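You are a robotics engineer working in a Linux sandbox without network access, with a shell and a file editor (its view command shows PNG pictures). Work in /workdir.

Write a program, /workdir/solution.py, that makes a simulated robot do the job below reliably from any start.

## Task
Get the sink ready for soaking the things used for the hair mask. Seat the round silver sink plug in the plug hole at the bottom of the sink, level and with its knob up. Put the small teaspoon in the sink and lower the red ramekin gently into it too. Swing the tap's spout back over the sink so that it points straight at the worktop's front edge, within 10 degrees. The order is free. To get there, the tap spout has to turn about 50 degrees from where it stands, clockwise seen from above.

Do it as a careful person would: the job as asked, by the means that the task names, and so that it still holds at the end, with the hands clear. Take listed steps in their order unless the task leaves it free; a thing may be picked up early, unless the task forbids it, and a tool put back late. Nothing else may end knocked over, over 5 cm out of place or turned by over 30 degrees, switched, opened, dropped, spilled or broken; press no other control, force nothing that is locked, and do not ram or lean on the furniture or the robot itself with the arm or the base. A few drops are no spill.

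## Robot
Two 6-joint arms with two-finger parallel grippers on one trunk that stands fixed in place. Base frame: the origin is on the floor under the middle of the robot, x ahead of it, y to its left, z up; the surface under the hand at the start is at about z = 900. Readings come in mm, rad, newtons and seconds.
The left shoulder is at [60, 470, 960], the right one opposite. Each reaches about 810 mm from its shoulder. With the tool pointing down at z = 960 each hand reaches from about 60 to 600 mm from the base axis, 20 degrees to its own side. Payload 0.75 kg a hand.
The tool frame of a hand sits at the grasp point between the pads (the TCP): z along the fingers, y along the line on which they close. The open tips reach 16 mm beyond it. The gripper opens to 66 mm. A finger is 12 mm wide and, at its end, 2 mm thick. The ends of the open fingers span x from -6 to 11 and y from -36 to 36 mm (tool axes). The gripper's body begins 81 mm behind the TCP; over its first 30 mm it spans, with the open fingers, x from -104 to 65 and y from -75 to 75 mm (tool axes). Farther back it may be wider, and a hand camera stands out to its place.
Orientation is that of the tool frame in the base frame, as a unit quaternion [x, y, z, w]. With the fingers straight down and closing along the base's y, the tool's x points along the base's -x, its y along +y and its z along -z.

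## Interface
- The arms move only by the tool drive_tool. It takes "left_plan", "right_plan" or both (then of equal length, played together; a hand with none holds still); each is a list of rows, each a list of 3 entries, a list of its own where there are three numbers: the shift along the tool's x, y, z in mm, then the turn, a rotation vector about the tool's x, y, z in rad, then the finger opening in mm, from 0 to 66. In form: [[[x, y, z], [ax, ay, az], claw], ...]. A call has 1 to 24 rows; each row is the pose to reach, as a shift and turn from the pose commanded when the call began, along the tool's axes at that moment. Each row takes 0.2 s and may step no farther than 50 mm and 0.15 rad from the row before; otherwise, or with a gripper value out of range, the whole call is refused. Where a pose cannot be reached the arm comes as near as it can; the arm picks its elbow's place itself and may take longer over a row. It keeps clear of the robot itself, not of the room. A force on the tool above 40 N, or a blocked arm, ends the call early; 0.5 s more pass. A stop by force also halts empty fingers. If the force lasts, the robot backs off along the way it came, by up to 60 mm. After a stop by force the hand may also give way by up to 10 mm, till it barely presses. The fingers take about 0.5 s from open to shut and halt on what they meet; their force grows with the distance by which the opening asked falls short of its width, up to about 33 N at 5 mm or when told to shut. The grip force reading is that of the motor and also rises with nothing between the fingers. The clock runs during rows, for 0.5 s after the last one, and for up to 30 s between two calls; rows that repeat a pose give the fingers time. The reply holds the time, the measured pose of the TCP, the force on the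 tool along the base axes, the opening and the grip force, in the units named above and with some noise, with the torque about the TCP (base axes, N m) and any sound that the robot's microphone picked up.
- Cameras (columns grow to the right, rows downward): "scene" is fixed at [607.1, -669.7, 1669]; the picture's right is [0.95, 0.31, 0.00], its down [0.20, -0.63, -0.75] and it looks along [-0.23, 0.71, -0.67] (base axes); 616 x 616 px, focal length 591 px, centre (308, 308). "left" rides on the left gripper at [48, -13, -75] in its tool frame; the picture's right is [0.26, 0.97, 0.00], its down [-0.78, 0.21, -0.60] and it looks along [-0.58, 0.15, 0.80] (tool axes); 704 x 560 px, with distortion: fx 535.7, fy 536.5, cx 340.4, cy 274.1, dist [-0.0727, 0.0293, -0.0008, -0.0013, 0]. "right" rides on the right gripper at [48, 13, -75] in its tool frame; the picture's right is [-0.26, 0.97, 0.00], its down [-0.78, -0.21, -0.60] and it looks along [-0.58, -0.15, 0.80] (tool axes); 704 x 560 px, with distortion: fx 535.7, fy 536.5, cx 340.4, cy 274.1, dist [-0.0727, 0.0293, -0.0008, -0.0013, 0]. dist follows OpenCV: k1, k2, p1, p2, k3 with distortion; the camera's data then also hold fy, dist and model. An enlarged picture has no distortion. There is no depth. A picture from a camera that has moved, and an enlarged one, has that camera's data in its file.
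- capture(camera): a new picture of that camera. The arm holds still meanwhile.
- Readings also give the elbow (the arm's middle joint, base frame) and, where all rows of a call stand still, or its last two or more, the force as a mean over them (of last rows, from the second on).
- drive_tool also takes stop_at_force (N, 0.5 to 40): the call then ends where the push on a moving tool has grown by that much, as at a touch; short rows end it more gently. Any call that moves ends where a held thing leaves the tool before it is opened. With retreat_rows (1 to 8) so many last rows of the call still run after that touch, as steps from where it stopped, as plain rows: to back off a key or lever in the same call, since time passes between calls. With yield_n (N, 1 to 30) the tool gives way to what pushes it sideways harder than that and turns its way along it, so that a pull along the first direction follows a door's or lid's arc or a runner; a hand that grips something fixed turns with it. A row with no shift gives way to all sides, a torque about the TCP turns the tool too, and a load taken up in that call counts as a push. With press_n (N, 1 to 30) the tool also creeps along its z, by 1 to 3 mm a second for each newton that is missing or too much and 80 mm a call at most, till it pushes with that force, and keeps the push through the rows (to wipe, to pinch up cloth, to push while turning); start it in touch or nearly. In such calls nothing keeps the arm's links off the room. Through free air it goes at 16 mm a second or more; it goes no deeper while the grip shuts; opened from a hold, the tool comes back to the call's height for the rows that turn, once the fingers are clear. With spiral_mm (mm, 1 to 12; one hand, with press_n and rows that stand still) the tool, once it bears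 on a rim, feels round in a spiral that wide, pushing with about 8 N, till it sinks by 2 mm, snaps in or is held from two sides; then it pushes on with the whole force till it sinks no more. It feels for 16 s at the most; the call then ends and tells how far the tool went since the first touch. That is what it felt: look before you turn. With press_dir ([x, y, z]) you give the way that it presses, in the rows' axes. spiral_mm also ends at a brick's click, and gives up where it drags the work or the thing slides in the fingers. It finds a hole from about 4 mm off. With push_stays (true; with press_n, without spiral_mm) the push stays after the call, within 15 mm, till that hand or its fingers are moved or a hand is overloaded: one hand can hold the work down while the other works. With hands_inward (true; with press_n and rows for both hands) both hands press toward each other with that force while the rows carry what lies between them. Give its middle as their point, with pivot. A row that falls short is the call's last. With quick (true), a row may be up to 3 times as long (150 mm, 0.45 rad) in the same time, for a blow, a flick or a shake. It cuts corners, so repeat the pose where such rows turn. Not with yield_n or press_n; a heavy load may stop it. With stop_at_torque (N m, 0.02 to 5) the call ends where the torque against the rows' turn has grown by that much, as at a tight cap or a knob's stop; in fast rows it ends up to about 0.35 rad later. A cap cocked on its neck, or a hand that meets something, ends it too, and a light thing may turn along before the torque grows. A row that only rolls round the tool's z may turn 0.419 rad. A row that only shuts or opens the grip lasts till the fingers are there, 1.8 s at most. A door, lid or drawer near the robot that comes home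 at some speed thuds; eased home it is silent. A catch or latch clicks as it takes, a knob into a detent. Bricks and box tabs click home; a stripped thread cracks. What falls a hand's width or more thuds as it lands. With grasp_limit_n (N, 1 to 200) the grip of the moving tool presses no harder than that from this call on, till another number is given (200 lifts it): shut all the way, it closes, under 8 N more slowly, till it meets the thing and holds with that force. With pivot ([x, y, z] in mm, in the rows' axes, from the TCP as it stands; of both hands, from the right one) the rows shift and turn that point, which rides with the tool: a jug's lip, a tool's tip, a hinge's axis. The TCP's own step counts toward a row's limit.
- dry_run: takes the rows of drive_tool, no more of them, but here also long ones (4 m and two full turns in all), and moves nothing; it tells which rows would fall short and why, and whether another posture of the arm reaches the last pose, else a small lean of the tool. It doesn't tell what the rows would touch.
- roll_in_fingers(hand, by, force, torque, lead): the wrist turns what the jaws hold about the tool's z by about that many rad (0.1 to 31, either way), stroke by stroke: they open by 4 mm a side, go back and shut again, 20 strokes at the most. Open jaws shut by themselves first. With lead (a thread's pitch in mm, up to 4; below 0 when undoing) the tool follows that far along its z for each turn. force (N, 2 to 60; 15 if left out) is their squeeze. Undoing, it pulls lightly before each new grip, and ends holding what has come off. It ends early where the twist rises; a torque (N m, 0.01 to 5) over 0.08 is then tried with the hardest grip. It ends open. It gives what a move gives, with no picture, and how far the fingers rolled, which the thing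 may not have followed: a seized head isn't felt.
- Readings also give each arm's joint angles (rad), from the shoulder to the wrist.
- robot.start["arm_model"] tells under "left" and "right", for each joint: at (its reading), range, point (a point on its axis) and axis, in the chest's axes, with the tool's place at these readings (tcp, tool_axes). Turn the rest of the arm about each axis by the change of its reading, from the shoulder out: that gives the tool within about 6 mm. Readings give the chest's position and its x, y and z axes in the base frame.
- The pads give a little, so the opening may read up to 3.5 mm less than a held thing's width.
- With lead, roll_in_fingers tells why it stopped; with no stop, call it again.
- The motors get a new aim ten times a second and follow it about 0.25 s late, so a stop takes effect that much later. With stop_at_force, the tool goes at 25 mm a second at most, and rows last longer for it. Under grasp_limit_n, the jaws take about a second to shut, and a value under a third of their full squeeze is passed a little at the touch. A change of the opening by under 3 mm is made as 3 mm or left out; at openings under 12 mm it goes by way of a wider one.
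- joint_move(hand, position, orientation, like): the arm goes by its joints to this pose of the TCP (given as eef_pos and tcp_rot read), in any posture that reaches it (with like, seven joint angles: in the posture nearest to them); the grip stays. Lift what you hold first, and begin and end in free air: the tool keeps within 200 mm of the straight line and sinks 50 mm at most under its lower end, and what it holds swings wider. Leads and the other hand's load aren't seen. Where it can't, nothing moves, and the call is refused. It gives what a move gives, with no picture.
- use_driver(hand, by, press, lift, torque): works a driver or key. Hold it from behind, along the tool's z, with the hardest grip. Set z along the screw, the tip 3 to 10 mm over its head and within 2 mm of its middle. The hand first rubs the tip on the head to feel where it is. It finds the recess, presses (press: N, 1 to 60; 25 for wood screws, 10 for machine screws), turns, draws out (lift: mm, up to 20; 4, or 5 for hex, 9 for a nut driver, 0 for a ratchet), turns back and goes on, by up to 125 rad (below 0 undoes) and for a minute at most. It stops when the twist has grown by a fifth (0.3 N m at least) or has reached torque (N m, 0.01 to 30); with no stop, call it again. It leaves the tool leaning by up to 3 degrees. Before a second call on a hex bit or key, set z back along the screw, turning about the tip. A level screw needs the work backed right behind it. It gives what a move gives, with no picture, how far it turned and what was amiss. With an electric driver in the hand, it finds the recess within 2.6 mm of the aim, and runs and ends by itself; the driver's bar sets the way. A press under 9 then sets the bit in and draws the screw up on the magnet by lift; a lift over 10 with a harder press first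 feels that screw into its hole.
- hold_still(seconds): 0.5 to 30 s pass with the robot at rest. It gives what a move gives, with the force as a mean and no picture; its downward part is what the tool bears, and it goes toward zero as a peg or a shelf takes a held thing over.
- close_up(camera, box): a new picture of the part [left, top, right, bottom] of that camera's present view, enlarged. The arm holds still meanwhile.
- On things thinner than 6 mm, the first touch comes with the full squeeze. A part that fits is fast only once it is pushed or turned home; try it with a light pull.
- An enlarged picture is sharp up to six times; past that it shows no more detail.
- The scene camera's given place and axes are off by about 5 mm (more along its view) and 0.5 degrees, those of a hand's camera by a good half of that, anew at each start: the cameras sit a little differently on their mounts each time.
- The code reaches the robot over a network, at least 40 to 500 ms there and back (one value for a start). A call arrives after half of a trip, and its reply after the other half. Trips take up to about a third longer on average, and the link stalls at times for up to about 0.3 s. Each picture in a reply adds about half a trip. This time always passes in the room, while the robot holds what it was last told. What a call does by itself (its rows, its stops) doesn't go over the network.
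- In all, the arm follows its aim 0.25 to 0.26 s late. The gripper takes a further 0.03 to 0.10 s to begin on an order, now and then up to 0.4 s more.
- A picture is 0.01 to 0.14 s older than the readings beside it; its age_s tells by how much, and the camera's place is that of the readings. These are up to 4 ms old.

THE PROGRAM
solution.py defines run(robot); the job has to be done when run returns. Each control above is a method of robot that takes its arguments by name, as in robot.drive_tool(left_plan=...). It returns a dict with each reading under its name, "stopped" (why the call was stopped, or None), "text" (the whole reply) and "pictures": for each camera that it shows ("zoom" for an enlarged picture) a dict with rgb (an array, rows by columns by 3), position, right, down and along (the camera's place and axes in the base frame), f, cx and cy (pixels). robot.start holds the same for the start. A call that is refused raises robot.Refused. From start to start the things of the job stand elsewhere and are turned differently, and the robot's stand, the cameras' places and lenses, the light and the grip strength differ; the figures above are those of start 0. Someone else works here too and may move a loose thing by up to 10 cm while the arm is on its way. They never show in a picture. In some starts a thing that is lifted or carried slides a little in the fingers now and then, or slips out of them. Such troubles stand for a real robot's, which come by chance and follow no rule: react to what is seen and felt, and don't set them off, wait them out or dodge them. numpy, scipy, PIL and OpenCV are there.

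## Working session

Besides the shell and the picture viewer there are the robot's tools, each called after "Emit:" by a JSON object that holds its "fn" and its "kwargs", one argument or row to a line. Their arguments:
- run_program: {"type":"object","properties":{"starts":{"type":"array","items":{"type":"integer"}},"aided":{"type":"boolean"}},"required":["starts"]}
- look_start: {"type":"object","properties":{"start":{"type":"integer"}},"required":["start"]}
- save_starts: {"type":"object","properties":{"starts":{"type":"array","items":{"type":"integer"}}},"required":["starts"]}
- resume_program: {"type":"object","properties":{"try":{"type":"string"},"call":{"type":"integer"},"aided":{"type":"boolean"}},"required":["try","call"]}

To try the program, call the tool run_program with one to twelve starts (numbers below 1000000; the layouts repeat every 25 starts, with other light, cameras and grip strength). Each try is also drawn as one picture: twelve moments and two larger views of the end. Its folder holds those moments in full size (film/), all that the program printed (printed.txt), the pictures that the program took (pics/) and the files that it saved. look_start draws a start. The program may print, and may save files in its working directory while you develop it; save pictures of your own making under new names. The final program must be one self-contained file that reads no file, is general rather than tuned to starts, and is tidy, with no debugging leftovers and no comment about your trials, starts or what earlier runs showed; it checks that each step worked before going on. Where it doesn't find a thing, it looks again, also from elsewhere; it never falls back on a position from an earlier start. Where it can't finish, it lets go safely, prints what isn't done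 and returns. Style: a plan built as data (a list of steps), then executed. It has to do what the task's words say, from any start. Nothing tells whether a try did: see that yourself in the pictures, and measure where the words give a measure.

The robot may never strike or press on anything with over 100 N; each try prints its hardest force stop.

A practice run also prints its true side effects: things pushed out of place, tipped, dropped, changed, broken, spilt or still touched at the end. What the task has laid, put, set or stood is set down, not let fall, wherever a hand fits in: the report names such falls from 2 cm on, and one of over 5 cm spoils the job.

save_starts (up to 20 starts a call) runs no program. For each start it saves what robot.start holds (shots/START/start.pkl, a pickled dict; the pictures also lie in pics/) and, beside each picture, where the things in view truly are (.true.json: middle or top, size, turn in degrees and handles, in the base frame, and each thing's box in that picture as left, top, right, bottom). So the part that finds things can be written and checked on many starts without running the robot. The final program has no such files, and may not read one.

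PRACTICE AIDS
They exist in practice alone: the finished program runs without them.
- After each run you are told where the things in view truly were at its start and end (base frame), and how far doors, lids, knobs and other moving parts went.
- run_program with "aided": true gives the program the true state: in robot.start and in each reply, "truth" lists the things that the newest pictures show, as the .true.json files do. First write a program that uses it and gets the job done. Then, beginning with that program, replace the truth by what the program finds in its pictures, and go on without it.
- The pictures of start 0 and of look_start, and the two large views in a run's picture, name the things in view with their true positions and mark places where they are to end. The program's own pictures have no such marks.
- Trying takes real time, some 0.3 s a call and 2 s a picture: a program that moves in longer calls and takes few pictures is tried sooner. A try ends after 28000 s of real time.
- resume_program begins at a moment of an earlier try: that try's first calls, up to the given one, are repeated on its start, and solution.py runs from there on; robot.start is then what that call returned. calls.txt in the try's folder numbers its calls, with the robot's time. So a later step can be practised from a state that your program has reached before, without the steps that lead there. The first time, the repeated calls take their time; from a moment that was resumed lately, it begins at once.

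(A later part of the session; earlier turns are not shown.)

Emit:
{"fn": "run_program", "kwargs": {
  "starts": [76,77,78,79,80,81,82,83,84,85,86,87]
}}

```text
start 76: the program ran to its end; ended at 222 s after 172 calls; force stops 0; side effects: none; picture: runs/037_start76/film.png
truly, at the start (base frame, mm): plug middle [271.0, 147.0, 913.0], turned -42.0 degrees; kitchen sink plug hole top [575.0, 278.0, 730.0], turned -90.0 degrees; teaspoon middle [286.0, 443.0, 907.0], turned -98.0 degrees; sink bowl middle [547.0, 278.0, 742.0], turned -90.0 degrees; ramekin middle [305.0, -96.0, 923.0], turned 157.0 degrees; tap spout middle [730.0, 218.0, 1172.0], turned to 50.0 degrees (shut 0.0, open 60.0); dish brush middle [420.0, 625.0, 920.0], turned 2.0 degrees; ramekin middle [550.0, -375.0, 923.0], turned -90.0 degrees; silicone spatula middle [518.0, -590.0, 906.0], turned -87.0 degrees; kitchen scale tare button middle [523.0, -281.0, 919.0], slid to -0.0 (shut 0.0, open 2.0); egg bowl middle [675.0, -490.0, 934.0], turned -90.0 degrees; egg middle [680.0, -469.0, 927.0], turned 84.0 degrees; egg middle [680.0, -510.0, 928.0], turned -83.0 degrees; sponge middle [650.0, 615.0, 916.0]
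truly, at the end (base frame, mm): plug middle [576.0, 278.0, 744.0], turned -6.0 degrees; kitchen sink plug hole top [575.0, 278.0, 730.0], turned -90.0 degrees; teaspoon middle [498.0, 370.0, 737.0], turned -173.0 degrees; sink bowl middle [547.0, 278.0, 742.0], turned -90.0 degrees; ramekin middle [489.0, 164.0, 753.0], turned 178.0 degrees; tap spout middle [702.0, 279.0, 1172.0], turned to -1.0 degrees (shut 0.0, open 60.0); dish brush middle [420.0, 625.0, 920.0], turned 2.0 degrees; ramekin middle [550.0, -375.0, 923.0], turned -90.0 degrees; silicone spatula middle [518.0, -590.0, 906.0], turned -87.0 degrees; kitchen scale tare button middle [523.0, -281.0, 919.0], slid to -0.0 (shut 0.0, open 2.0); egg bowl middle [675.0, -490.0, 934.0], turned -90.0 degrees; egg middle [680.0, -469.0, 927.0], turned 84.0 degrees; egg middle [680.0, -510.0, 928.0], turned -83.0 degrees
truly, parts that move: tap spout turns from 0 (shut) to 60 (open) degrees: 50 at the start, -1 to 50 on the way, -1 at the end; kitchen scale tare button slides from 0 (shut) to 2 (open) mm: -0 at the start, -0 to -0 on the way, -0 at the end; tap lever turns from 0 (shut) to 40 (open) degrees: 0 at the start, 0 to 0 on the way, 0 at the end
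Done: find the sink and its plug hole
Done: clear the scene camera's view
Done: look over the worktop
Done: seat the plug in the plug hole
Done: put the teaspoon in the sink
Done: lower the red ramekin into the sink
Done: see that the plug is still seated
Done: swing the spout straight
Done: take the hands clear

start 77: the program ran to its end; ended at 297 s after 216 calls; force stops 0; side effects: none; picture: runs/037_start77/film.png
truly, at the start (base frame, mm): plug middle [278.0, 157.0, 913.0], turned -112.0 degrees; kitchen sink plug hole top [575.0, 278.0, 730.0], turned -90.0 degrees; teaspoon middle [270.0, 277.0, 907.0], turned -129.0 degrees; sink bowl middle [547.0, 278.0, 742.0], turned -90.0 degrees; ramekin middle [342.0, -122.0, 923.0], turned -80.0 degrees; tap spout middle [730.0, 218.0, 1172.0], turned to 50.0 degrees (shut 0.0, open 60.0); dish brush middle [420.0, 625.0, 920.0], turned 2.0 degrees; ramekin middle [550.0, -375.0, 923.0], turned -90.0 degrees; silicone spatula middle [518.0, -590.0, 906.0], turned -87.0 degrees; kitchen scale tare button middle [523.0, -281.0, 919.0], slid to -0.0 (shut 0.0, open 2.0); top left kitchen unit drawer middle [478.0, -372.0, 770.0], slid to 0.0 (shut 0.0, open 475.0); egg bowl middle [675.0, -490.0, 934.0], turned -90.0 degrees; egg middle [680.0, -469.0, 927.0], turned 84.0 degrees; egg middle [680.0, -510.0, 928.0], turned -83.0 degrees; sponge middle [650.0, 615.0, 916.0]
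truly, at the end (base frame, mm): plug middle [572.0, 279.0, 744.0], turned -80.0 degrees; kitchen sink plug hole top [575.0, 278.0, 730.0], turned -90.0 degrees; teaspoon middle [485.0, 373.0, 737.0], turned 6.0 degrees; sink bowl middle [547.0, 278.0, 742.0], turned -90.0 degrees; ramekin middle [485.0, 162.0, 753.0], turned -99.0 degrees; tap spout middle [702.0, 280.0, 1172.0], turned to -1.3 degrees (shut 0.0, open 60.0); ramekin middle [550.0, -375.0, 923.0], turned -90.0 degrees; silicone spatula middle [518.0, -590.0, 906.0], turned -87.0 degrees; kitchen scale tare button middle [523.0, -281.0, 919.0], slid to -0.0 (shut 0.0, open 2.0); egg bowl middle [675.0, -490.0, 934.0], turned -90.0 degrees; top left kitchen unit drawer middle [478.0, -372.0, 770.0], slid to 0.0 (shut 0.0, open 475.0); egg middle [680.0, -469.0, 927.0], turned 84.0 degrees; egg middle [680.0, -510.0, 928.0], turned -83.0 degrees
truly, parts that move: tap spout turns from 0 (shut) to 60 (open) degrees: 50 at the start, -1.3 to 50 on the way, -1.3 at the end; kitchen scale tare button slides from 0 (shut) to 2 (open) mm: -0 at the start, -0 to -0 on the way, -0 at the end; top left kitchen unit drawer slides from 0 (shut) to 475 (open) mm: 0 at the start, 0 to 0 on the way, 0 at the end; tap lever turns from 0 (shut) to 40 (open) degrees: 0 at the start, 0 to 0 on the way, 0 at the end; left kitchen unit sink cupboard door turns from 0 (shut) to 94 (open) degrees: 0 at the start, 0 to 0 on the way, 0 at the end; second left kitchen unit drawer slides from 0 (shut) to 475 (open) mm: 0 at the start, 0 to 0 on the way, 0 at the end; right kitchen unit sink cupboard door turns from 0 (shut) to 94 (open) degrees: 0 at the start, 0 to 0 on the way, 0 at the end; kettle lid turns from 0 (shut)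 to 82 (open) degrees: -0 at the start, -0 to -0 on the way, -0 at the end
Done: find the sink and its plug hole
Done: clear the scene camera's view
Done: look over the worktop
Done: seat the plug in the plug hole
Done: put the teaspoon in the sink
Done: lower the red ramekin into the sink
Done: see that the plug is still seated
Done: swing the spout straight
Done: take the hands clear

start 78: the program ran to its end; ended at 234 s after 188 calls; force stops 0; side effects: none; picture: runs/037_start78/film.png
truly, at the start (base frame, mm): plug middle [314.0, 142.0, 913.0], turned -96.0 degrees; kitchen sink plug hole top [625.0, 328.0, 730.0], turned -90.0 degrees; teaspoon middle [327.0, 303.0, 907.0], turned 111.0 degrees; sink bowl middle [597.0, 328.0, 742.0], turned -90.0 degrees; ramekin middle [410.0, -19.0, 923.0], turned 149.0 degrees; tap spout middle [780.0, 268.0, 1172.0], turned to 50.0 degrees (shut 0.0, open 60.0); dish brush middle [470.0, 675.0, 920.0], turned 2.0 degrees; silicone spatula middle [568.0, -540.0, 906.0], turned -87.0 degrees; ramekin middle [600.0, -325.0, 923.0], turned -90.0 degrees
truly, at the end (base frame, mm): plug middle [625.0, 329.0, 744.0], turned -56.0 degrees; kitchen sink plug hole top [625.0, 328.0, 730.0], turned -90.0 degrees; teaspoon middle [549.0, 420.0, 737.0], turned -178.0 degrees; sink bowl middle [597.0, 328.0, 742.0], turned -90.0 degrees; ramekin middle [539.0, 215.0, 753.0], turned -160.0 degrees; tap spout middle [752.0, 330.0, 1172.0], turned to -1.7 degrees (shut 0.0, open 60.0); silicone spatula middle [568.0, -540.0, 906.0], turned -87.0 degrees; ramekin middle [600.0, -325.0, 923.0], turned -90.0 degrees; kitchen scale tare button middle [573.0, -231.0, 919.0], slid to -0.0 (shut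 0.0, open 2.0)
truly, parts that move: tap spout turns from 0 (shut) to 60 (open) degrees: 50 at the start, -1.7 to 50 on the way, -1.7 at the end; tap lever turns from 0 (shut) to 40 (open) degrees: 0 at the start, 0 to 0 on the way, 0 at the end; kitchen scale tare button slides from 0 (shut) to 2 (open) mm: -0 at the start, -0 to -0 on the way, -0 at the end; left kitchen unit sink cupboard door turns from 0 (shut) to 94 (open) degrees: 0 at the start, 0 to 0 on the way, 0 at the end; top left kitchen unit drawer slides from 0 (shut) to 475 (open) mm: 0 at the start, 0 to 0 on the way, 0 at the end; second left kitchen unit drawer slides from 0 (shut) to 475 (open) mm: 0 at the start, 0 to 0 on the way, 0 at the end; right kitchen unit sink cupboard door turns from 0 (shut) to 94 (open) degrees: 0 at the start, 0 to 0 on the way, 0 at the end; kettle lid turns from 0 (shut) to 82 (open) degrees: -0 at the start, -0 to -0 on the way, -0 at the end
Done: find the sink and its plug hole
Done: clear the scene camera's view
Done: look over the worktop
Done: seat the plug in the plug hole
Done: put the teaspoon in the sink
Done: lower the red ramekin into the sink
Done: see that the plug is still seated
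Done: swing the spout straight
Done: take the hands clear

start 79: the program ran to its end; ended at 267 s after 180 calls; force stops 0; side effects: none; picture: runs/037_start79/film.png
truly, at the start (base frame, mm): plug middle [271.0, 171.0, 913.0], turned 121.0 degrees; kitchen sink plug hole top [575.0, 228.0, 730.0], turned -90.0 degrees; teaspoon middle [265.0, 410.0, 907.0], turned 107.0 degrees; sink bowl middle [547.0, 228.0, 742.0], turned -90.0 degrees; ramekin middle [272.0, 2.0, 923.0], turned 4.0 degrees; tap spout middle [730.0, 168.0, 1172.0], turned to 50.0 degrees (shut 0.0, open 60.0); dish brush middle [420.0, 575.0, 920.0], turned 2.0 degrees; ramekin middle [550.0, -425.0, 923.0], turned -90.0 degrees; kitchen scale tare button middle [523.0, -331.0, 919.0], slid to -0.0 (shut 0.0, open 2.0); silicone spatula middle [518.0, -640.0, 906.0], turned -87.0 degrees; top left kitchen unit drawer middle [478.0, -422.0, 770.0], slid to 0.0 (shut 0.0, open 475.0); sponge middle [650.0, 565.0, 916.0]; kitchen scale middle [605.0, -270.0, 909.0], turned -86.0 degrees; egg bowl middle [675.0, -540.0, 934.0], turned -90.0 degrees; egg middle [680.0, -519.0, 927.0], turned 84.0 degrees
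truly, at the end (base frame, mm): plug middle [573.0, 228.0, 744.0], turned 151.0 degrees; kitchen sink plug hole top [575.0, 228.0, 730.0], turned -90.0 degrees; teaspoon middle [499.0, 323.0, 737.0], turned -172.0 degrees; sink bowl middle [547.0, 228.0, 742.0], turned -90.0 degrees; ramekin middle [494.0, 108.0, 753.0], turned 80.0 degrees; tap spout middle [702.0, 223.0, 1172.0], turned to 3.6 degrees (shut 0.0, open 60.0); dish brush middle [420.0, 575.0, 920.0], turned 2.0 degrees; ramekin middle [550.0, -425.0, 923.0], turned -90.0 degrees; kitchen scale tare button middle [523.0, -331.0, 919.0], slid to -0.0 (shut 0.0, open 2.0); silicone spatula middle [518.0, -640.0, 906.0], turned -87.0 degrees; top left kitchen unit drawer middle [478.0, -422.0, 770.0], slid to 0.0 (shut 0.0, open 475.0); sponge middle [650.0, 565.0, 916.0]; kitchen scale middle [605.0, -270.0, 909.0], turned -86.0 degrees; egg bowl middle [675.0, -540.0, 934.0], turned -90.0 degrees; egg middle [680.0, -519.0, 927.0], turned 84.0 degrees
truly, parts that move: tap spout turns from 0 (shut) to 60 (open) degrees: 50 at the start, 3.6 to 50 on the way, 3.6 at the end; kitchen scale tare button slides from 0 (shut) to 2 (open) mm: -0 at the start, -0 to -0 on the way, -0 at the end; top left kitchen unit drawer slides from 0 (shut) to 475 (open) mm: 0 at the start, 0 to 0 on the way, 0 at the end; tap lever turns from 0 (shut) to 40 (open) degrees: 0 at the start, 0 to 0 on the way, 0 at the end; left kitchen unit sink cupboard door turns from 0 (shut) to 94 (open) degrees: 0 at the start, 0 to 0 on the way, 0 at the end; right kitchen unit sink cupboard door turns from 0 (shut) to 94 (open) degrees: 0 at the start, 0 to 0 on the way, 0 at the end; kettle lid turns from 0 (shut) to 82 (open)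 degrees: -0 at the start, -0 to -0 on the way, -0 at the end
Done: find the sink and its plug hole
Done: clear the scene camera's view
Done: look over the worktop
Done: seat the plug in the plug hole
Done: put the teaspoon in the sink
Done: lower the red ramekin into the sink
Done: see that the plug is still seated
Done: swing the spout straight
Done: take the hands clear

start 80: the program ran to its end; ended at 324 s after 232 calls; force stops 0; side effects: none; picture: runs/037_start80/film.png
truly, at the start (base frame, mm): plug middle [275.0, 124.0, 913.0], turned -9.0 degrees; kitchen sink plug hole top [575.0, 278.0, 730.0], turned -90.0 degrees; teaspoon middle [277.0, 263.0, 908.0], turned 43.0 degrees; sink bowl middle [547.0, 278.0, 742.0], turned -90.0 degrees; ramekin middle [342.0, -146.0, 923.0], turned 129.0 degrees; tap spout middle [730.0, 218.0, 1172.0], turned to 50.0 degrees (shut 0.0, open 60.0); dish brush middle [420.0, 625.0, 920.0], turned 2.0 degrees; ramekin middle [550.0, -375.0, 923.0], turned -90.0 degrees; silicone spatula middle [518.0, -590.0, 906.0], turned -87.0 degrees; kitchen scale tare button middle [523.0, -281.0, 919.0], slid to -0.0 (shut 0.0, open 2.0); egg bowl middle [675.0, -490.0, 934.0], turned -90.0 degrees; egg middle [680.0, -469.0, 927.0], turned 84.0 degrees; egg middle [680.0, -510.0, 928.0], turned -83.0 degrees; sponge middle [650.0, 615.0, 916.0]
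truly, at the end (base frame, mm): plug middle [575.0, 278.0, 744.0], turned 29.0 degrees; kitchen sink plug hole top [575.0, 278.0, 730.0], turned -90.0 degrees; teaspoon middle [485.0, 372.0, 737.0], turned 4.0 degrees; sink bowl middle [547.0, 278.0, 742.0], turned -90.0 degrees; ramekin middle [489.0, 166.0, 753.0], turned 168.0 degrees; tap spout middle [702.0, 280.0, 1172.0], turned to -1.3 degrees (shut 0.0, open 60.0); ramekin middle [550.0, -375.0, 923.0], turned -90.0 degrees; silicone spatula middle [518.0, -590.0, 906.0], turned -87.0 degrees; kitchen scale tare button middle [523.0, -281.0, 919.0], slid to -0.0 (shut 0.0, open 2.0); egg bowl middle [675.0, -490.0, 934.0], turned -90.0 degrees; egg middle [680.0, -469.0, 927.0], turned 84.0 degrees; egg middle [680.0, -510.0, 928.0], turned -83.0 degrees
truly, parts that move: tap spout turns from 0 (shut) to 60 (open) degrees: 50 at the start, -1.3 to 50 on the way, -1.3 at the end; kitchen scale tare button slides from 0 (shut) to 2 (open) mm: -0 at the start, -0 to -0 on the way, -0 at the end; tap lever turns from 0 (shut) to 40 (open) degrees: 0 at the start, 0 to 0 on the way, 0 at the end
Done: find the sink and its plug hole
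Done: clear the scene camera's view
Done: look over the worktop
Done: seat the plug in the plug hole
Done: put the teaspoon in the sink
Setback while trying to lower the red ramekin into the sink: the red ramekin is not where it was
Done: lower the red ramekin into the sink
Done: see that the plug is still seated
Done: swing the spout straight
Done: take the hands clear

start 81: the program ran to its end; ended at 447 s after 390 calls; force stops 0; side effects: none; picture: runs/037_start81/film.png
truly, at the start (base frame, mm): plug middle [258.0, 144.0, 913.0], turned -83.0 degrees; kitchen sink plug hole top [575.0, 278.0, 730.0], turned -90.0 degrees; teaspoon middle [276.0, 332.0, 907.0], turned -82.0 degrees; sink bowl middle [547.0, 278.0, 742.0], turned -90.0 degrees; ramekin middle [355.0, -57.0, 923.0], turned -25.0 degrees; tap spout middle [730.0, 218.0, 1172.0], turned to 50.0 degrees (shut 0.0, open 60.0); dish brush middle [420.0, 625.0, 920.0], turned 2.0 degrees; ramekin middle [550.0, -375.0, 923.0], turned -90.0 degrees; silicone spatula middle [518.0, -590.0, 906.0], turned -87.0 degrees; kitchen scale tare button middle [523.0, -281.0, 919.0], slid to -0.0 (shut 0.0, open 2.0); egg bowl middle [675.0, -490.0, 934.0], turned -90.0 degrees; egg middle [680.0, -469.0, 927.0], turned 84.0 degrees; egg middle [680.0, -510.0, 928.0], turned -83.0 degrees; sponge middle [650.0, 615.0, 916.0]
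truly, at the end (base frame, mm): plug middle [574.0, 279.0, 744.0], turned -48.0 degrees; kitchen sink plug hole top [575.0, 278.0, 730.0], turned -90.0 degrees; teaspoon middle [469.0, 368.0, 738.0], turned 161.0 degrees; sink bowl middle [547.0, 278.0, 742.0], turned -90.0 degrees; ramekin middle [490.0, 166.0, 753.0], turned 4.0 degrees; tap spout middle [702.0, 279.0, 1172.0], turned to -0.9 degrees (shut 0.0, open 60.0); dish brush middle [420.0, 625.0, 920.0], turned 2.0 degrees; ramekin middle [550.0, -375.0, 923.0], turned -90.0 degrees; silicone spatula middle [518.0, -590.0, 906.0], turned -87.0 degrees; kitchen scale tare button middle [523.0, -281.0, 919.0], slid to -0.0 (shut 0.0, open 2.0); egg bowl middle [675.0, -490.0, 934.0], turned -90.0 degrees; egg middle [680.0, -469.0, 927.0], turned 84.0 degrees; egg middle [680.0, -510.0, 928.0], turned -83.0 degrees
truly, parts that move: tap spout turns from 0 (shut) to 60 (open) degrees: 50 at the start, -0.9 to 50 on the way, -0.9 at the end; kitchen scale tare button slides from 0 (shut) to 2 (open) mm: -0 at the start, -0 to -0 on the way, -0 at the end; tap lever turns from 0 (shut) to 40 (open) degrees: 0 at the start, 0 to 0 on the way, 0 at the end
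Done: find the sink and its plug hole
Done: clear the scene camera's view
Done: look over the worktop
Setback while trying to seat the plug in the plug hole: the plug is not where it was
Done: seat the plug in the plug hole
Setback while trying to put the teaspoon in the sink: it slipped out of the fingers
Setback while trying to put the teaspoon in the sink: the fingers shut to 0.0 mm
Setback while trying to put the teaspoon in the sink: the fingers shut to 0.0 mm
Setback while trying to put the teaspoon in the sink: it slipped out of the fingers
Done: put the teaspoon in the sink
Done: lower the red ramekin into the sink
Done: see that the plug is still seated
Done: swing the spout straight
Done: take the hands clear

start 82: the program ran to its end; ended at 235 s after 191 calls; force stops 0; side effects: none; picture: runs/037_start82/film.png
truly, at the start (base frame, mm): plug middle [281.0, 131.0, 913.0], turned -163.0 degrees; kitchen sink plug hole top [575.0, 278.0, 730.0], turned -90.0 degrees; teaspoon middle [276.0, 286.0, 907.0], turned -116.0 degrees; sink bowl middle [547.0, 278.0, 742.0], turned -90.0 degrees; ramekin middle [282.0, -85.0, 923.0], turned -117.0 degrees; tap spout middle [730.0, 218.0, 1172.0], turned to 50.0 degrees (shut 0.0, open 60.0); dish brush middle [420.0, 625.0, 920.0], turned 2.0 degrees; ramekin middle [550.0, -375.0, 923.0], turned -90.0 degrees; silicone spatula middle [518.0, -590.0, 906.0], turned -87.0 degrees; kitchen scale tare button middle [523.0, -281.0, 919.0], slid to -0.0 (shut 0.0, open 2.0); egg bowl middle [675.0, -490.0, 934.0], turned -90.0 degrees; egg middle [680.0, -469.0, 927.0], turned 84.0 degrees; egg middle [680.0, -510.0, 928.0], turned -83.0 degrees
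truly, at the end (base frame, mm): plug middle [575.0, 281.0, 744.0], turned -130.0 degrees; kitchen sink plug hole top [575.0, 278.0, 730.0], turned -90.0 degrees; teaspoon middle [487.0, 374.0, 737.0], turned 0.0 degrees; sink bowl middle [547.0, 278.0, 742.0], turned -90.0 degrees; ramekin middle [492.0, 165.0, 753.0], turned -57.0 degrees; tap spout middle [702.0, 278.0, 1172.0], turned to 0.1 degrees (shut 0.0, open 60.0); dish brush middle [420.0, 625.0, 920.0], turned 2.0 degrees; ramekin middle [550.0, -375.0, 923.0], turned -90.0 degrees; silicone spatula middle [518.0, -590.0, 906.0], turned -87.0 degrees; kitchen scale tare button middle [523.0, -281.0, 919.0], slid to -0.0 (shut 0.0, open 2.0); egg bowl middle [675.0, -490.0, 934.0], turned -90.0 degrees; egg middle [680.0, -469.0, 927.0], turned 84.0 degrees; egg middle [680.0, -510.0, 928.0], turned -83.0 degrees
truly, parts that move: tap spout turns from 0 (shut) to 60 (open) degrees: 50 at the start, 0.1 to 50 on the way, 0.1 at the end; kitchen scale tare button slides from 0 (shut) to 2 (open) mm: -0 at the start, -0 to -0 on the way, -0 at the end; tap lever turns from 0 (shut) to 40 (open) degrees: 0 at the start, 0 to 0 on the way, 0 at the end; top left kitchen unit drawer slides from 0 (shut) to 475 (open) mm: 0 at the start, 0 to 0 on the way, 0 at the end
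Done: find the sink and its plug hole
Done: clear the scene camera's view
Done: look over the worktop
Done: seat the plug in the plug hole
Done: put the teaspoon in the sink
Done: lower the red ramekin into the sink
Done: see that the plug is still seated
Done: swing the spout straight
Done: take the hands clear

start 83: the program ran to its end; ended at 255 s after 187 calls; force stops 0; side effects: none; picture: runs/037_start83/film.png
truly, at the start (base frame, mm): plug middle [324.0, 204.0, 913.0], turned -97.0 degrees; kitchen sink plug hole top [625.0, 328.0, 730.0], turned -90.0 degrees; teaspoon middle [343.0, 327.0, 907.0], turned -96.0 degrees; sink bowl middle [597.0, 328.0, 742.0], turned -90.0 degrees; ramekin middle [393.0, -28.0, 923.0], turned -115.0 degrees; tap spout middle [780.0, 268.0, 1172.0], turned to 50.0 degrees (shut 0.0, open 60.0); dish brush middle [470.0, 675.0, 920.0], turned 2.0 degrees; silicone spatula middle [568.0, -540.0, 906.0], turned -87.0 degrees; ramekin middle [600.0, -325.0, 923.0], turned -90.0 degrees; kitchen scale tare button middle [573.0, -231.0, 919.0], slid to -0.0 (shut 0.0, open 2.0)
truly, at the end (base frame, mm): plug middle [624.0, 329.0, 744.0], turned -67.0 degrees; kitchen sink plug hole top [625.0, 328.0, 730.0], turned -90.0 degrees; teaspoon middle [555.0, 421.0, 737.0], turned 5.0 degrees; sink bowl middle [597.0, 328.0, 742.0], turned -90.0 degrees; ramekin middle [537.0, 217.0, 753.0], turned -79.0 degrees; tap spout middle [752.0, 332.0, 1172.0], turned to -3.1 degrees (shut 0.0, open 60.0); dish brush middle [470.0, 675.0, 920.0], turned 2.0 degrees; silicone spatula middle [568.0, -540.0, 906.0], turned -87.0 degrees; ramekin middle [600.0, -325.0, 923.0], turned -90.0 degrees;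 kitchen scale tare button middle [573.0, -231.0, 919.0], slid to -0.0 (shut 0.0, open 2.0)
truly, parts that move: tap spout turns from 0 (shut) to 60 (open) degrees: 50 at the start, -3.1 to 50 on the way, -3.1 at the end; kitchen scale tare button slides from 0 (shut) to 2 (open) mm: -0 at the start, -0 to -0 on the way, -0 at the end; tap lever turns from 0 (shut) to 40 (open) degrees: 0 at the start, 0 to 0 on the way, 0 at the end; kettle switch turns from 0 (shut) to 14 (open) degrees: 0 at the start, 0 to 0 on the way, 0 at the end
Done: find the sink and its plug hole
Done: clear the scene camera's view
Done: look over the worktop
Done: seat the plug in the plug hole
Done: put the teaspoon in the sink
Done: lower the red ramekin into the sink
Done: see that the plug is still seated
Done: swing the spout straight
Done: take the hands clear

start 84: the program ran to its end; ended at 310 s after 231 calls; force stops 0; side effects: none; picture: runs/037_start84/film.png
truly, at the start (base frame, mm): plug middle [265.0, 118.0, 913.0], turned -157.0 degrees; kitchen sink plug hole top [575.0, 328.0, 730.0], turned -90.0 degrees; teaspoon middle [265.0, 293.0, 907.0], turned 117.0 degrees; sink bowl middle [547.0, 328.0, 742.0], turned -90.0 degrees; ramekin middle [322.0, -77.0, 923.0], turned -63.0 degrees; tap spout middle [730.0, 268.0, 1172.0], turned to 50.0 degrees (shut 0.0, open 60.0); dish brush middle [420.0, 675.0, 920.0], turned 2.0 degrees; silicone spatula middle [518.0, -540.0, 906.0], turned -87.0 degrees; ramekin middle [550.0, -325.0, 923.0], turned -90.0 degrees; kitchen scale tare button middle [523.0, -231.0, 919.0], slid to -0.0 (shut 0.0, open 2.0); spoon middle [585.0, -645.0, 909.0], turned -82.0 degrees; egg bowl middle [675.0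, -440.0, 934.0], turned -90.0 degrees; egg middle [680.0, -460.0, 928.0], turned -83.0 degrees; egg middle [680.0, -419.0, 927.0], turned 84.0 degrees
truly, at the end (base frame, mm): plug middle [574.0, 328.0, 744.0], turned -112.0 degrees; kitchen sink plug hole top [575.0, 328.0, 730.0], turned -90.0 degrees; teaspoon middle [500.0, 425.0, 737.0], turned -176.0 degrees; sink bowl middle [547.0, 328.0, 742.0], turned -90.0 degrees; ramekin middle [492.0, 218.0, 753.0], turned -24.0 degrees; tap spout middle [702.0, 329.0, 1172.0], turned to -0.6 degrees (shut 0.0, open 60.0); dish brush middle [420.0, 675.0, 920.0], turned 2.0 degrees; silicone spatula middle [518.0, -540.0, 906.0], turned -87.0 degrees; ramekin middle [550.0, -325.0, 923.0], turned -90.0 degrees; kitchen scale tare button middle [523.0, -231.0, 919.0], slid to -0.0 (shut 0.0, open 2.0); spoon middle [585.0, -645.0, 909.0], turned -82.0 degrees; egg bowl middle [675.0, -440.0, 934.0], turned -90.0 degrees; egg middle [680.0, -460.0, 928.0], turned -83.0 degrees; egg middle [680.0, -419.0, 927.0], turned 84.0 degrees
truly, parts that move: tap spout turns from 0 (shut) to 60 (open) degrees: 50 at the start, -0.6 to 50 on the way, -0.6 at the end; kitchen scale tare button slides from 0 (shut) to 2 (open) mm: -0 at the start, -0 to -0 on the way, -0 at the end; tap lever turns from 0 (shut) to 40 (open) degrees: 0 at the start, 0 to 0 on the way, 0 at the end; kettle lid turns from 0 (shut) to 82 (open) degrees: -0 at the start, -0 to -0 on the way, -0 at the end; kettle switch turns from 0 (shut) to 14 (open) degrees: 0 at the start, 0 to 0 on the way, 0 at the end
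Done: find the sink and its plug hole
Done: clear the scene camera's view
Done: look over the worktop
Done: seat the plug in the plug hole
Done: put the teaspoon in the sink
Setback while trying to lower the red ramekin into the sink: the red ramekin is not where it was
Done: lower the red ramekin into the sink
Done: see that the plug is still seated
Done: swing the spout straight
Done: take the hands clear

start 85: the program ran to its end; ended at 277 s after 208 calls; force stops 0; side effects: none; picture: runs/037_start85/film.png
truly, at the start (base frame, mm): plug middle [268.0, 52.0, 913.0], turned -81.0 degrees; kitchen sink plug hole top [575.0, 278.0, 730.0], turned -90.0 degrees; teaspoon middle [291.0, 347.0, 907.0], turned -101.0 degrees; sink bowl middle [547.0, 278.0, 742.0], turned -90.0 degrees; ramekin middle [359.0, -69.0, 923.0], turned -26.0 degrees; tap spout middle [730.0, 218.0, 1172.0], turned to 50.0 degrees (shut 0.0, open 60.0); dish brush middle [420.0, 625.0, 920.0], turned 2.0 degrees; ramekin middle [550.0, -375.0, 923.0], turned -90.0 degrees; silicone spatula middle [518.0, -590.0, 906.0], turned -87.0 degrees; kitchen scale tare button middle [523.0, -281.0, 919.0], slid to -0.0 (shut 0.0, open 2.0); egg bowl middle [675.0, -490.0, 934.0], turned -90.0 degrees; egg middle [680.0, -469.0, 927.0], turned 84.0 degrees; egg middle [680.0, -510.0, 928.0], turned -83.0 degrees; sponge middle [650.0, 615.0, 916.0]
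truly, at the end (base frame, mm): plug middle [572.0, 278.0, 744.0], turned -36.0 degrees; kitchen sink plug hole top [575.0, 278.0, 730.0], turned -90.0 degrees; teaspoon middle [486.0, 371.0, 737.0], turned 7.0 degrees; sink bowl middle [547.0, 278.0, 742.0], turned -90.0 degrees; ramekin middle [489.0, 164.0, 753.0], turned -12.0 degrees; tap spout middle [702.0, 279.0, 1172.0], turned to -0.6 degrees (shut 0.0, open 60.0); dish brush middle [420.0, 625.0, 920.0], turned 2.0 degrees; ramekin middle [550.0, -375.0, 923.0], turned -90.0 degrees; silicone spatula middle [518.0, -590.0, 906.0], turned -87.0 degrees; kitchen scale tare button middle [523.0, -281.0, 919.0], slid to -0.0 (shut 0.0, open 2.0); egg bowl middle [675.0, -490.0, 934.0], turned -90.0 degrees; egg middle [680.0, -469.0, 927.0], turned 84.0 degrees; egg middle [680.0, -510.0, 928.0], turned -83.0 degrees
truly, parts that move: tap spout turns from 0 (shut) to 60 (open) degrees: 50 at the start, -0.6 to 50 on the way, -0.6 at the end; kitchen scale tare button slides from 0 (shut) to 2 (open) mm: -0 at the start, -0 to -0 on the way, -0 at the end; tap lever turns from 0 (shut) to 40 (open) degrees: 0 at the start, 0 to 0 on the way, 0 at the end
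Done: find the sink and its plug hole
Done: clear the scene camera's view
Done: look over the worktop
Done: seat the plug in the plug hole
Setback while trying to put the teaspoon in the sink: it slipped out of the fingers
Done: put the teaspoon in the sink
Done: lower the red ramekin into the sink
Done: see that the plug is still seated
Done: swing the spout straight
Done: take the hands clear

start 86: the program ran to its end; ended at 230 s after 173 calls; force stops 0; side effects: none; picture: runs/037_start86/film.png
truly, at the start (base frame, mm): plug middle [278.0, 232.0, 913.0], turned -98.0 degrees; kitchen sink plug hole top [575.0, 278.0, 730.0], turned -90.0 degrees; teaspoon middle [296.0, 393.0, 907.0], turned 79.0 degrees; sink bowl middle [547.0, 278.0, 742.0], turned -90.0 degrees; ramekin middle [306.0, -49.0, 923.0], turned 43.0 degrees; tap spout middle [730.0, 218.0, 1172.0], turned to 50.0 degrees (shut 0.0, open 60.0); dish brush middle [420.0, 625.0, 920.0], turned 2.0 degrees; ramekin middle [550.0, -375.0, 923.0], turned -90.0 degrees; silicone spatula middle [518.0, -590.0, 906.0], turned -87.0 degrees; kitchen scale tare button middle [523.0, -281.0, 919.0], slid to -0.0 (shut 0.0, open 2.0); egg bowl middle [675.0, -490.0, 934.0], turned -90.0 degrees; egg middle [680.0, -469.0, 927.0], turned 84.0 degrees; egg middle [680.0, -510.0, 928.0], turned -83.0 degrees; sponge middle [650.0, 615.0, 916.0]
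truly, at the end (base frame, mm): plug middle [574.0, 282.0, 744.0], turned -66.0 degrees; kitchen sink plug hole top [575.0, 278.0, 730.0], turned -90.0 degrees; teaspoon middle [502.0, 381.0, 737.0], turned 177.0 degrees; sink bowl middle [547.0, 278.0, 742.0], turned -90.0 degrees; ramekin middle [488.0, 168.0, 753.0], turned 73.0 degrees; tap spout middle [702.0, 279.0, 1172.0], turned to -0.5 degrees (shut 0.0, open 60.0); dish brush middle [420.0, 625.0, 920.0], turned 2.0 degrees; ramekin middle [550.0, -375.0, 923.0], turned -90.0 degrees; silicone spatula middle [518.0, -590.0, 906.0], turned -87.0 degrees; kitchen scale tare button middle [523.0, -281.0, 919.0], slid to -0.0 (shut 0.0, open 2.0); egg bowl middle [675.0, -490.0, 934.0], turned -90.0 degrees; egg middle [680.0, -469.0, 927.0], turned 84.0 degrees; egg middle [680.0, -510.0, 928.0], turned -83.0 degrees; sponge middle [650.0, 615.0, 916.0]
truly, parts that move: tap spout turns from 0 (shut) to 60 (open) degrees: 50 at the start, -0.7 to 50 on the way, -0.5 at the end; kitchen scale tare button slides from 0 (shut) to 2 (open) mm: -0 at the start, -0 to -0 on the way, -0 at the end; tap lever turns from 0 (shut) to 40 (open) degrees: 0 at the start, 0 to 0 on the way, 0 at the end; kettle switch turns from 0 (shut) to 14 (open) degrees: 0 at the start, 0 to 0 on the way, 0 at the end
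Done: find the sink and its plug hole
Done: clear the scene camera's view
Done: look over the worktop
Done: seat the plug in the plug hole
Done: put the teaspoon in the sink
Done: lower the red ramekin into the sink
Done: see that the plug is still seated
Done: swing the spout straight
Done: take the hands clear

start 87: the program ran to its end; ended at 259 s after 167 calls; force stops 0; side effects: none; picture: runs/037_start87/film.png
truly, at the start (base frame, mm): plug middle [272.0, 173.0, 913.0], turned -46.0 degrees; kitchen sink plug hole top [575.0, 328.0, 730.0], turned -90.0 degrees; teaspoon middle [281.0, 455.0, 907.0], turned -114.0 degrees; sink bowl middle [547.0, 328.0, 742.0], turned -90.0 degrees; ramekin middle [306.0, -30.0, 923.0], turned 107.0 degrees; tap spout middle [730.0, 268.0, 1172.0], turned to 50.0 degrees (shut 0.0, open 60.0); dish brush middle [420.0, 675.0, 920.0], turned 2.0 degrees; silicone spatula middle [518.0, -540.0, 906.0], turned -87.0 degrees; ramekin middle [550.0, -325.0, 923.0], turned -90.0 degrees; kitchen scale tare button middle [523.0, -231.0, 919.0], slid to -0.0 (shut 0.0, open 2.0); spoon middle [585.0, -645.0, 909.0], turned -82.0 degrees; egg bowl middle [675.0, -440.0, 934.0], turned -90.0 degrees; egg middle [680.0, -460.0, 928.0], turned -83.0 degrees; egg middle [680.0, -419.0, 927.0], turned 84.0 degrees
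truly, at the end (base frame, mm): plug middle [573.0, 327.0, 743.0], turned -13.0 degrees; kitchen sink plug hole top [575.0, 328.0, 730.0], turned -90.0 degrees; teaspoon middle [498.0, 422.0, 737.0], turned -172.0 degrees; sink bowl middle [547.0, 328.0, 742.0], turned -90.0 degrees; ramekin middle [486.0, 211.0, 753.0], turned 134.0 degrees; tap spout middle [702.0, 326.0, 1172.0], turned to 1.5 degrees (shut 0.0, open 60.0); dish brush middle [420.0, 675.0, 920.0], turned 2.0 degrees; silicone spatula middle [518.0, -540.0, 906.0], turned -87.0 degrees; ramekin middle [550.0, -325.0, 923.0], turned -90.0 degrees; kitchen scale tare button middle [523.0, -231.0, 919.0], slid to -0.0 (shut 0.0, open 2.0); spoon middle [585.0, -645.0, 909.0], turned -82.0 degrees; egg bowl middle [675.0, -440.0, 934.0], turned -90.0 degrees; egg middle [680.0, -460.0, 928.0], turned -83.0 degrees; egg middle [680.0, -419.0, 927.0], turned 84.0 degrees
truly, parts that move: tap spout turns from 0 (shut) to 60 (open) degrees: 50 at the start, 1.5 to 50 on the way, 1.5 at the end; kitchen scale tare button slides from 0 (shut) to 2 (open) mm: -0 at the start, -0 to -0 on the way, -0 at the end; tap lever turns from 0 (shut) to 40 (open) degrees: 0 at the start, 0 to 0 on the way, 0 at the end; kettle lid turns from 0 (shut) to 82 (open) degrees: -0 at the start, -0 to -0 on the way, -0 at the end
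Done: find the sink and its plug hole
Done: clear the scene camera's view
Done: look over the worktop
Done: seat the plug in the plug hole
Done: put the teaspoon in the sink
Done: lower the red ramekin into the sink
Done: see that the plug is still seated
Done: swing the spout straight
Done: take the hands clear
```

```bash
cd /workdir; for s in 81 85; do echo == $s; ls runs/037_start$s/pics | grep png | tr '\n' ' ' | sed 's/.png//g'; echo; done; grep -v drive_tool runs/037_start81/calls.txt | awk '{printf "%s:%s ", $1, substr($4,1,3)}'; echo; grep -v drive_tool runs/037_start85/calls.txt | awk '{printf "%s:%s ", $1, substr($4,1,3)}'
```

```text
== 81
000_left 000_right 000_scene 001_scene 004_left 009_left 012_left 016_scene 017_zoom 018_zoom 019_zoom 020_zoom 021_zoom 022_zoom 024_zoom 027_left 030_left 034_left 039_left 041_left 043_left 048_left 050_left 085_left 089_left 092_left 096_left 125_scene 126_zoom 127_zoom 128_zoom 129_zoom 130_zoom 131_zoom 132_zoom 135_left 137_left 140_left 145_left 147_left 152_left 184_scene 185_zoom 186_zoom 187_zoom 188_zoom 189_zoom 190_zoom 191_zoom 193_left 196_left 200_left 207_left 237_scene 238_zoom 239_zoom 240_zoom 241_zoom 242_zoom 243_zoom 244_zoom 246_left 249_left 254_left 258_left 262_left 288_scene 289_zoom 290_zoom 291_zoom 292_zoom 293_zoom 294_zoom 295_zoom 297_left 300_left 305_left 308_left 363_left 366_left 368_left 404_left 408_left 412_left 430_left 
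== 85
000_left 000_right 000_scene 001_scene 004_left 009_left 012_left 016_scene 017_zoom 018_zoom 019_zoom 020_zoom 021_zoom 022_zoom 024_zoom 027_left 030_left 034_left 036_left 072_left 076_left 080_left 082_left 110_scene 111_zoom 112_zoom 113_zoom 114_zoom 115_zoom 116_zoom 117_zoom 120_left 123_left 126_left 175_left 179_left 181_left 213_left 218_left 221_left 240_left 
1:cap 4:cap 8:cap 10:cap 13:cap 14:clo 15:clo 16:clo 17:clo 18:clo 19:clo 20:clo 22:cap 25:cap 28:cap 32:cap 34:cap 36:cap 40:cap 42:cap 71:cap 74:cap 77:cap 80:cap 105:cap 106:clo 107:clo 108:clo 109:clo 110:clo 111:clo 112:clo 114:cap 116:cap 119:cap 123:cap 125:cap 129:cap 158:cap 159:clo 160:clo 161:clo 162:clo 163:clo 164:clo 165:clo 167:cap 169:cap 173:cap 179:cap 207:cap 208:clo 209:clo 210:clo 211:clo 212:clo 213:clo 214:clo 216:cap 219:cap 223:cap 227:cap 231:cap 255:cap 256:clo 257:clo 258:clo 259:clo 260:clo 261:clo 262:clo 264:cap 267:cap 271:cap 274:cap 326:cap 329:cap 331:cap 365:cap 369:cap 372:cap 389:cap 
1:cap 4:cap 8:cap 10:cap 13:cap 14:clo 15:clo 16:clo 17:clo 18:clo 19:clo 20:clo 22:cap 25:cap 28:cap 30:cap 60:cap 63:cap 66:cap 68:cap 91:cap 92:clo 93:clo 94:clo 95:clo 96:clo 97:clo 98:clo 100:cap 103:cap 105:cap 149:cap 152:cap 154:cap 183:cap 187:cap 190:cap 207:cap 
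```

View /workdir/runs/037_start81/film.png

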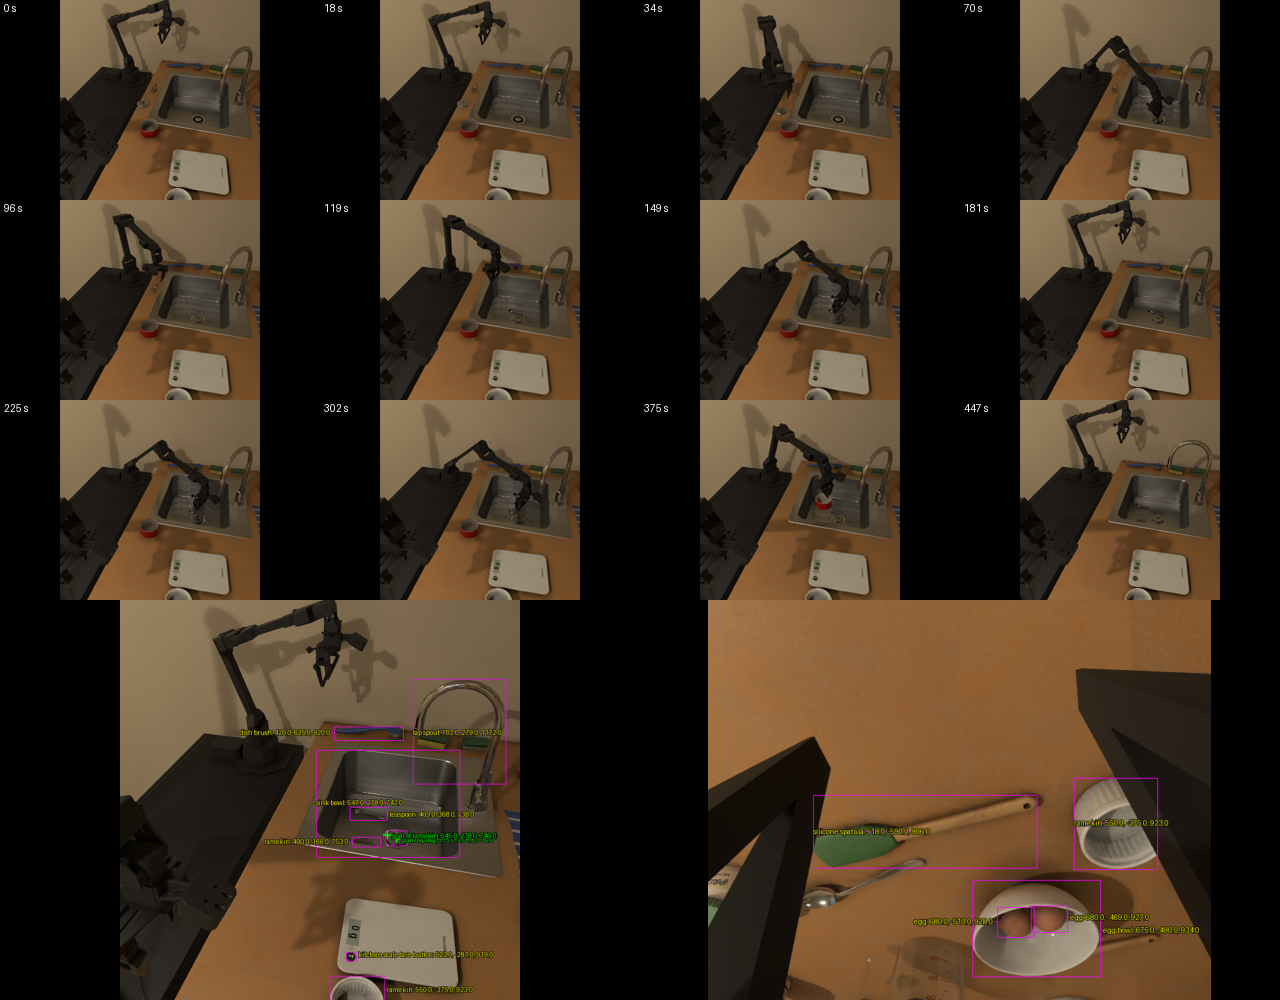

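```bash
cd /workdir && python3 - <<'EOF'
import cv2, numpy as np
L=[('81','140_left'),('81','152_left'),('81','249_left'),('81','300_left'),('81','404_left'),('85','120_left'),('85','213_left'),('86',None)]
import glob
ims=[]
for s,n in L:
    if n is None: n=sorted(glob.glob(f'runs/037_start{s}/pics/*_left.png'))[-3].split('/')[-1][:-4]
    im=cv2.imread(f'runs/037_start{s}/pics/{n}.png'); im=(255*(im/255)**.7).astype(np.uint8)
    cv2.putText(im,f'{s} {n}',(5,30),0,1,(0,255,255),2); ims.append(cv2.resize(im,(440,350),interpolation=cv2.INTER_AREA))
cv2.imwrite('/tmp/a.png',np.vstack([np.hstack(ims[:4]),np.hstack(ims[4:])]))
EOF
```

```text
(no output)
```

View /tmp/a.png

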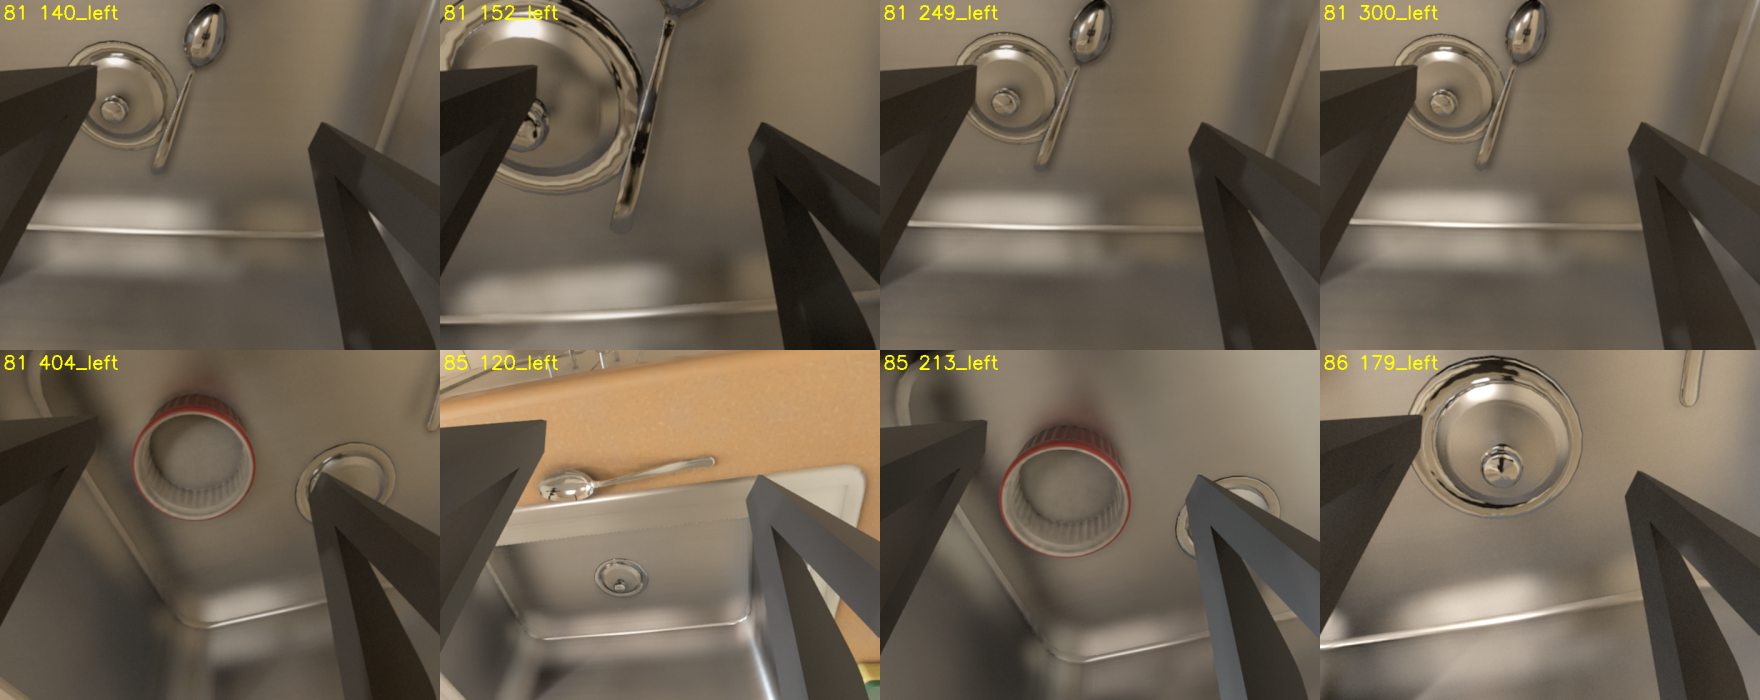

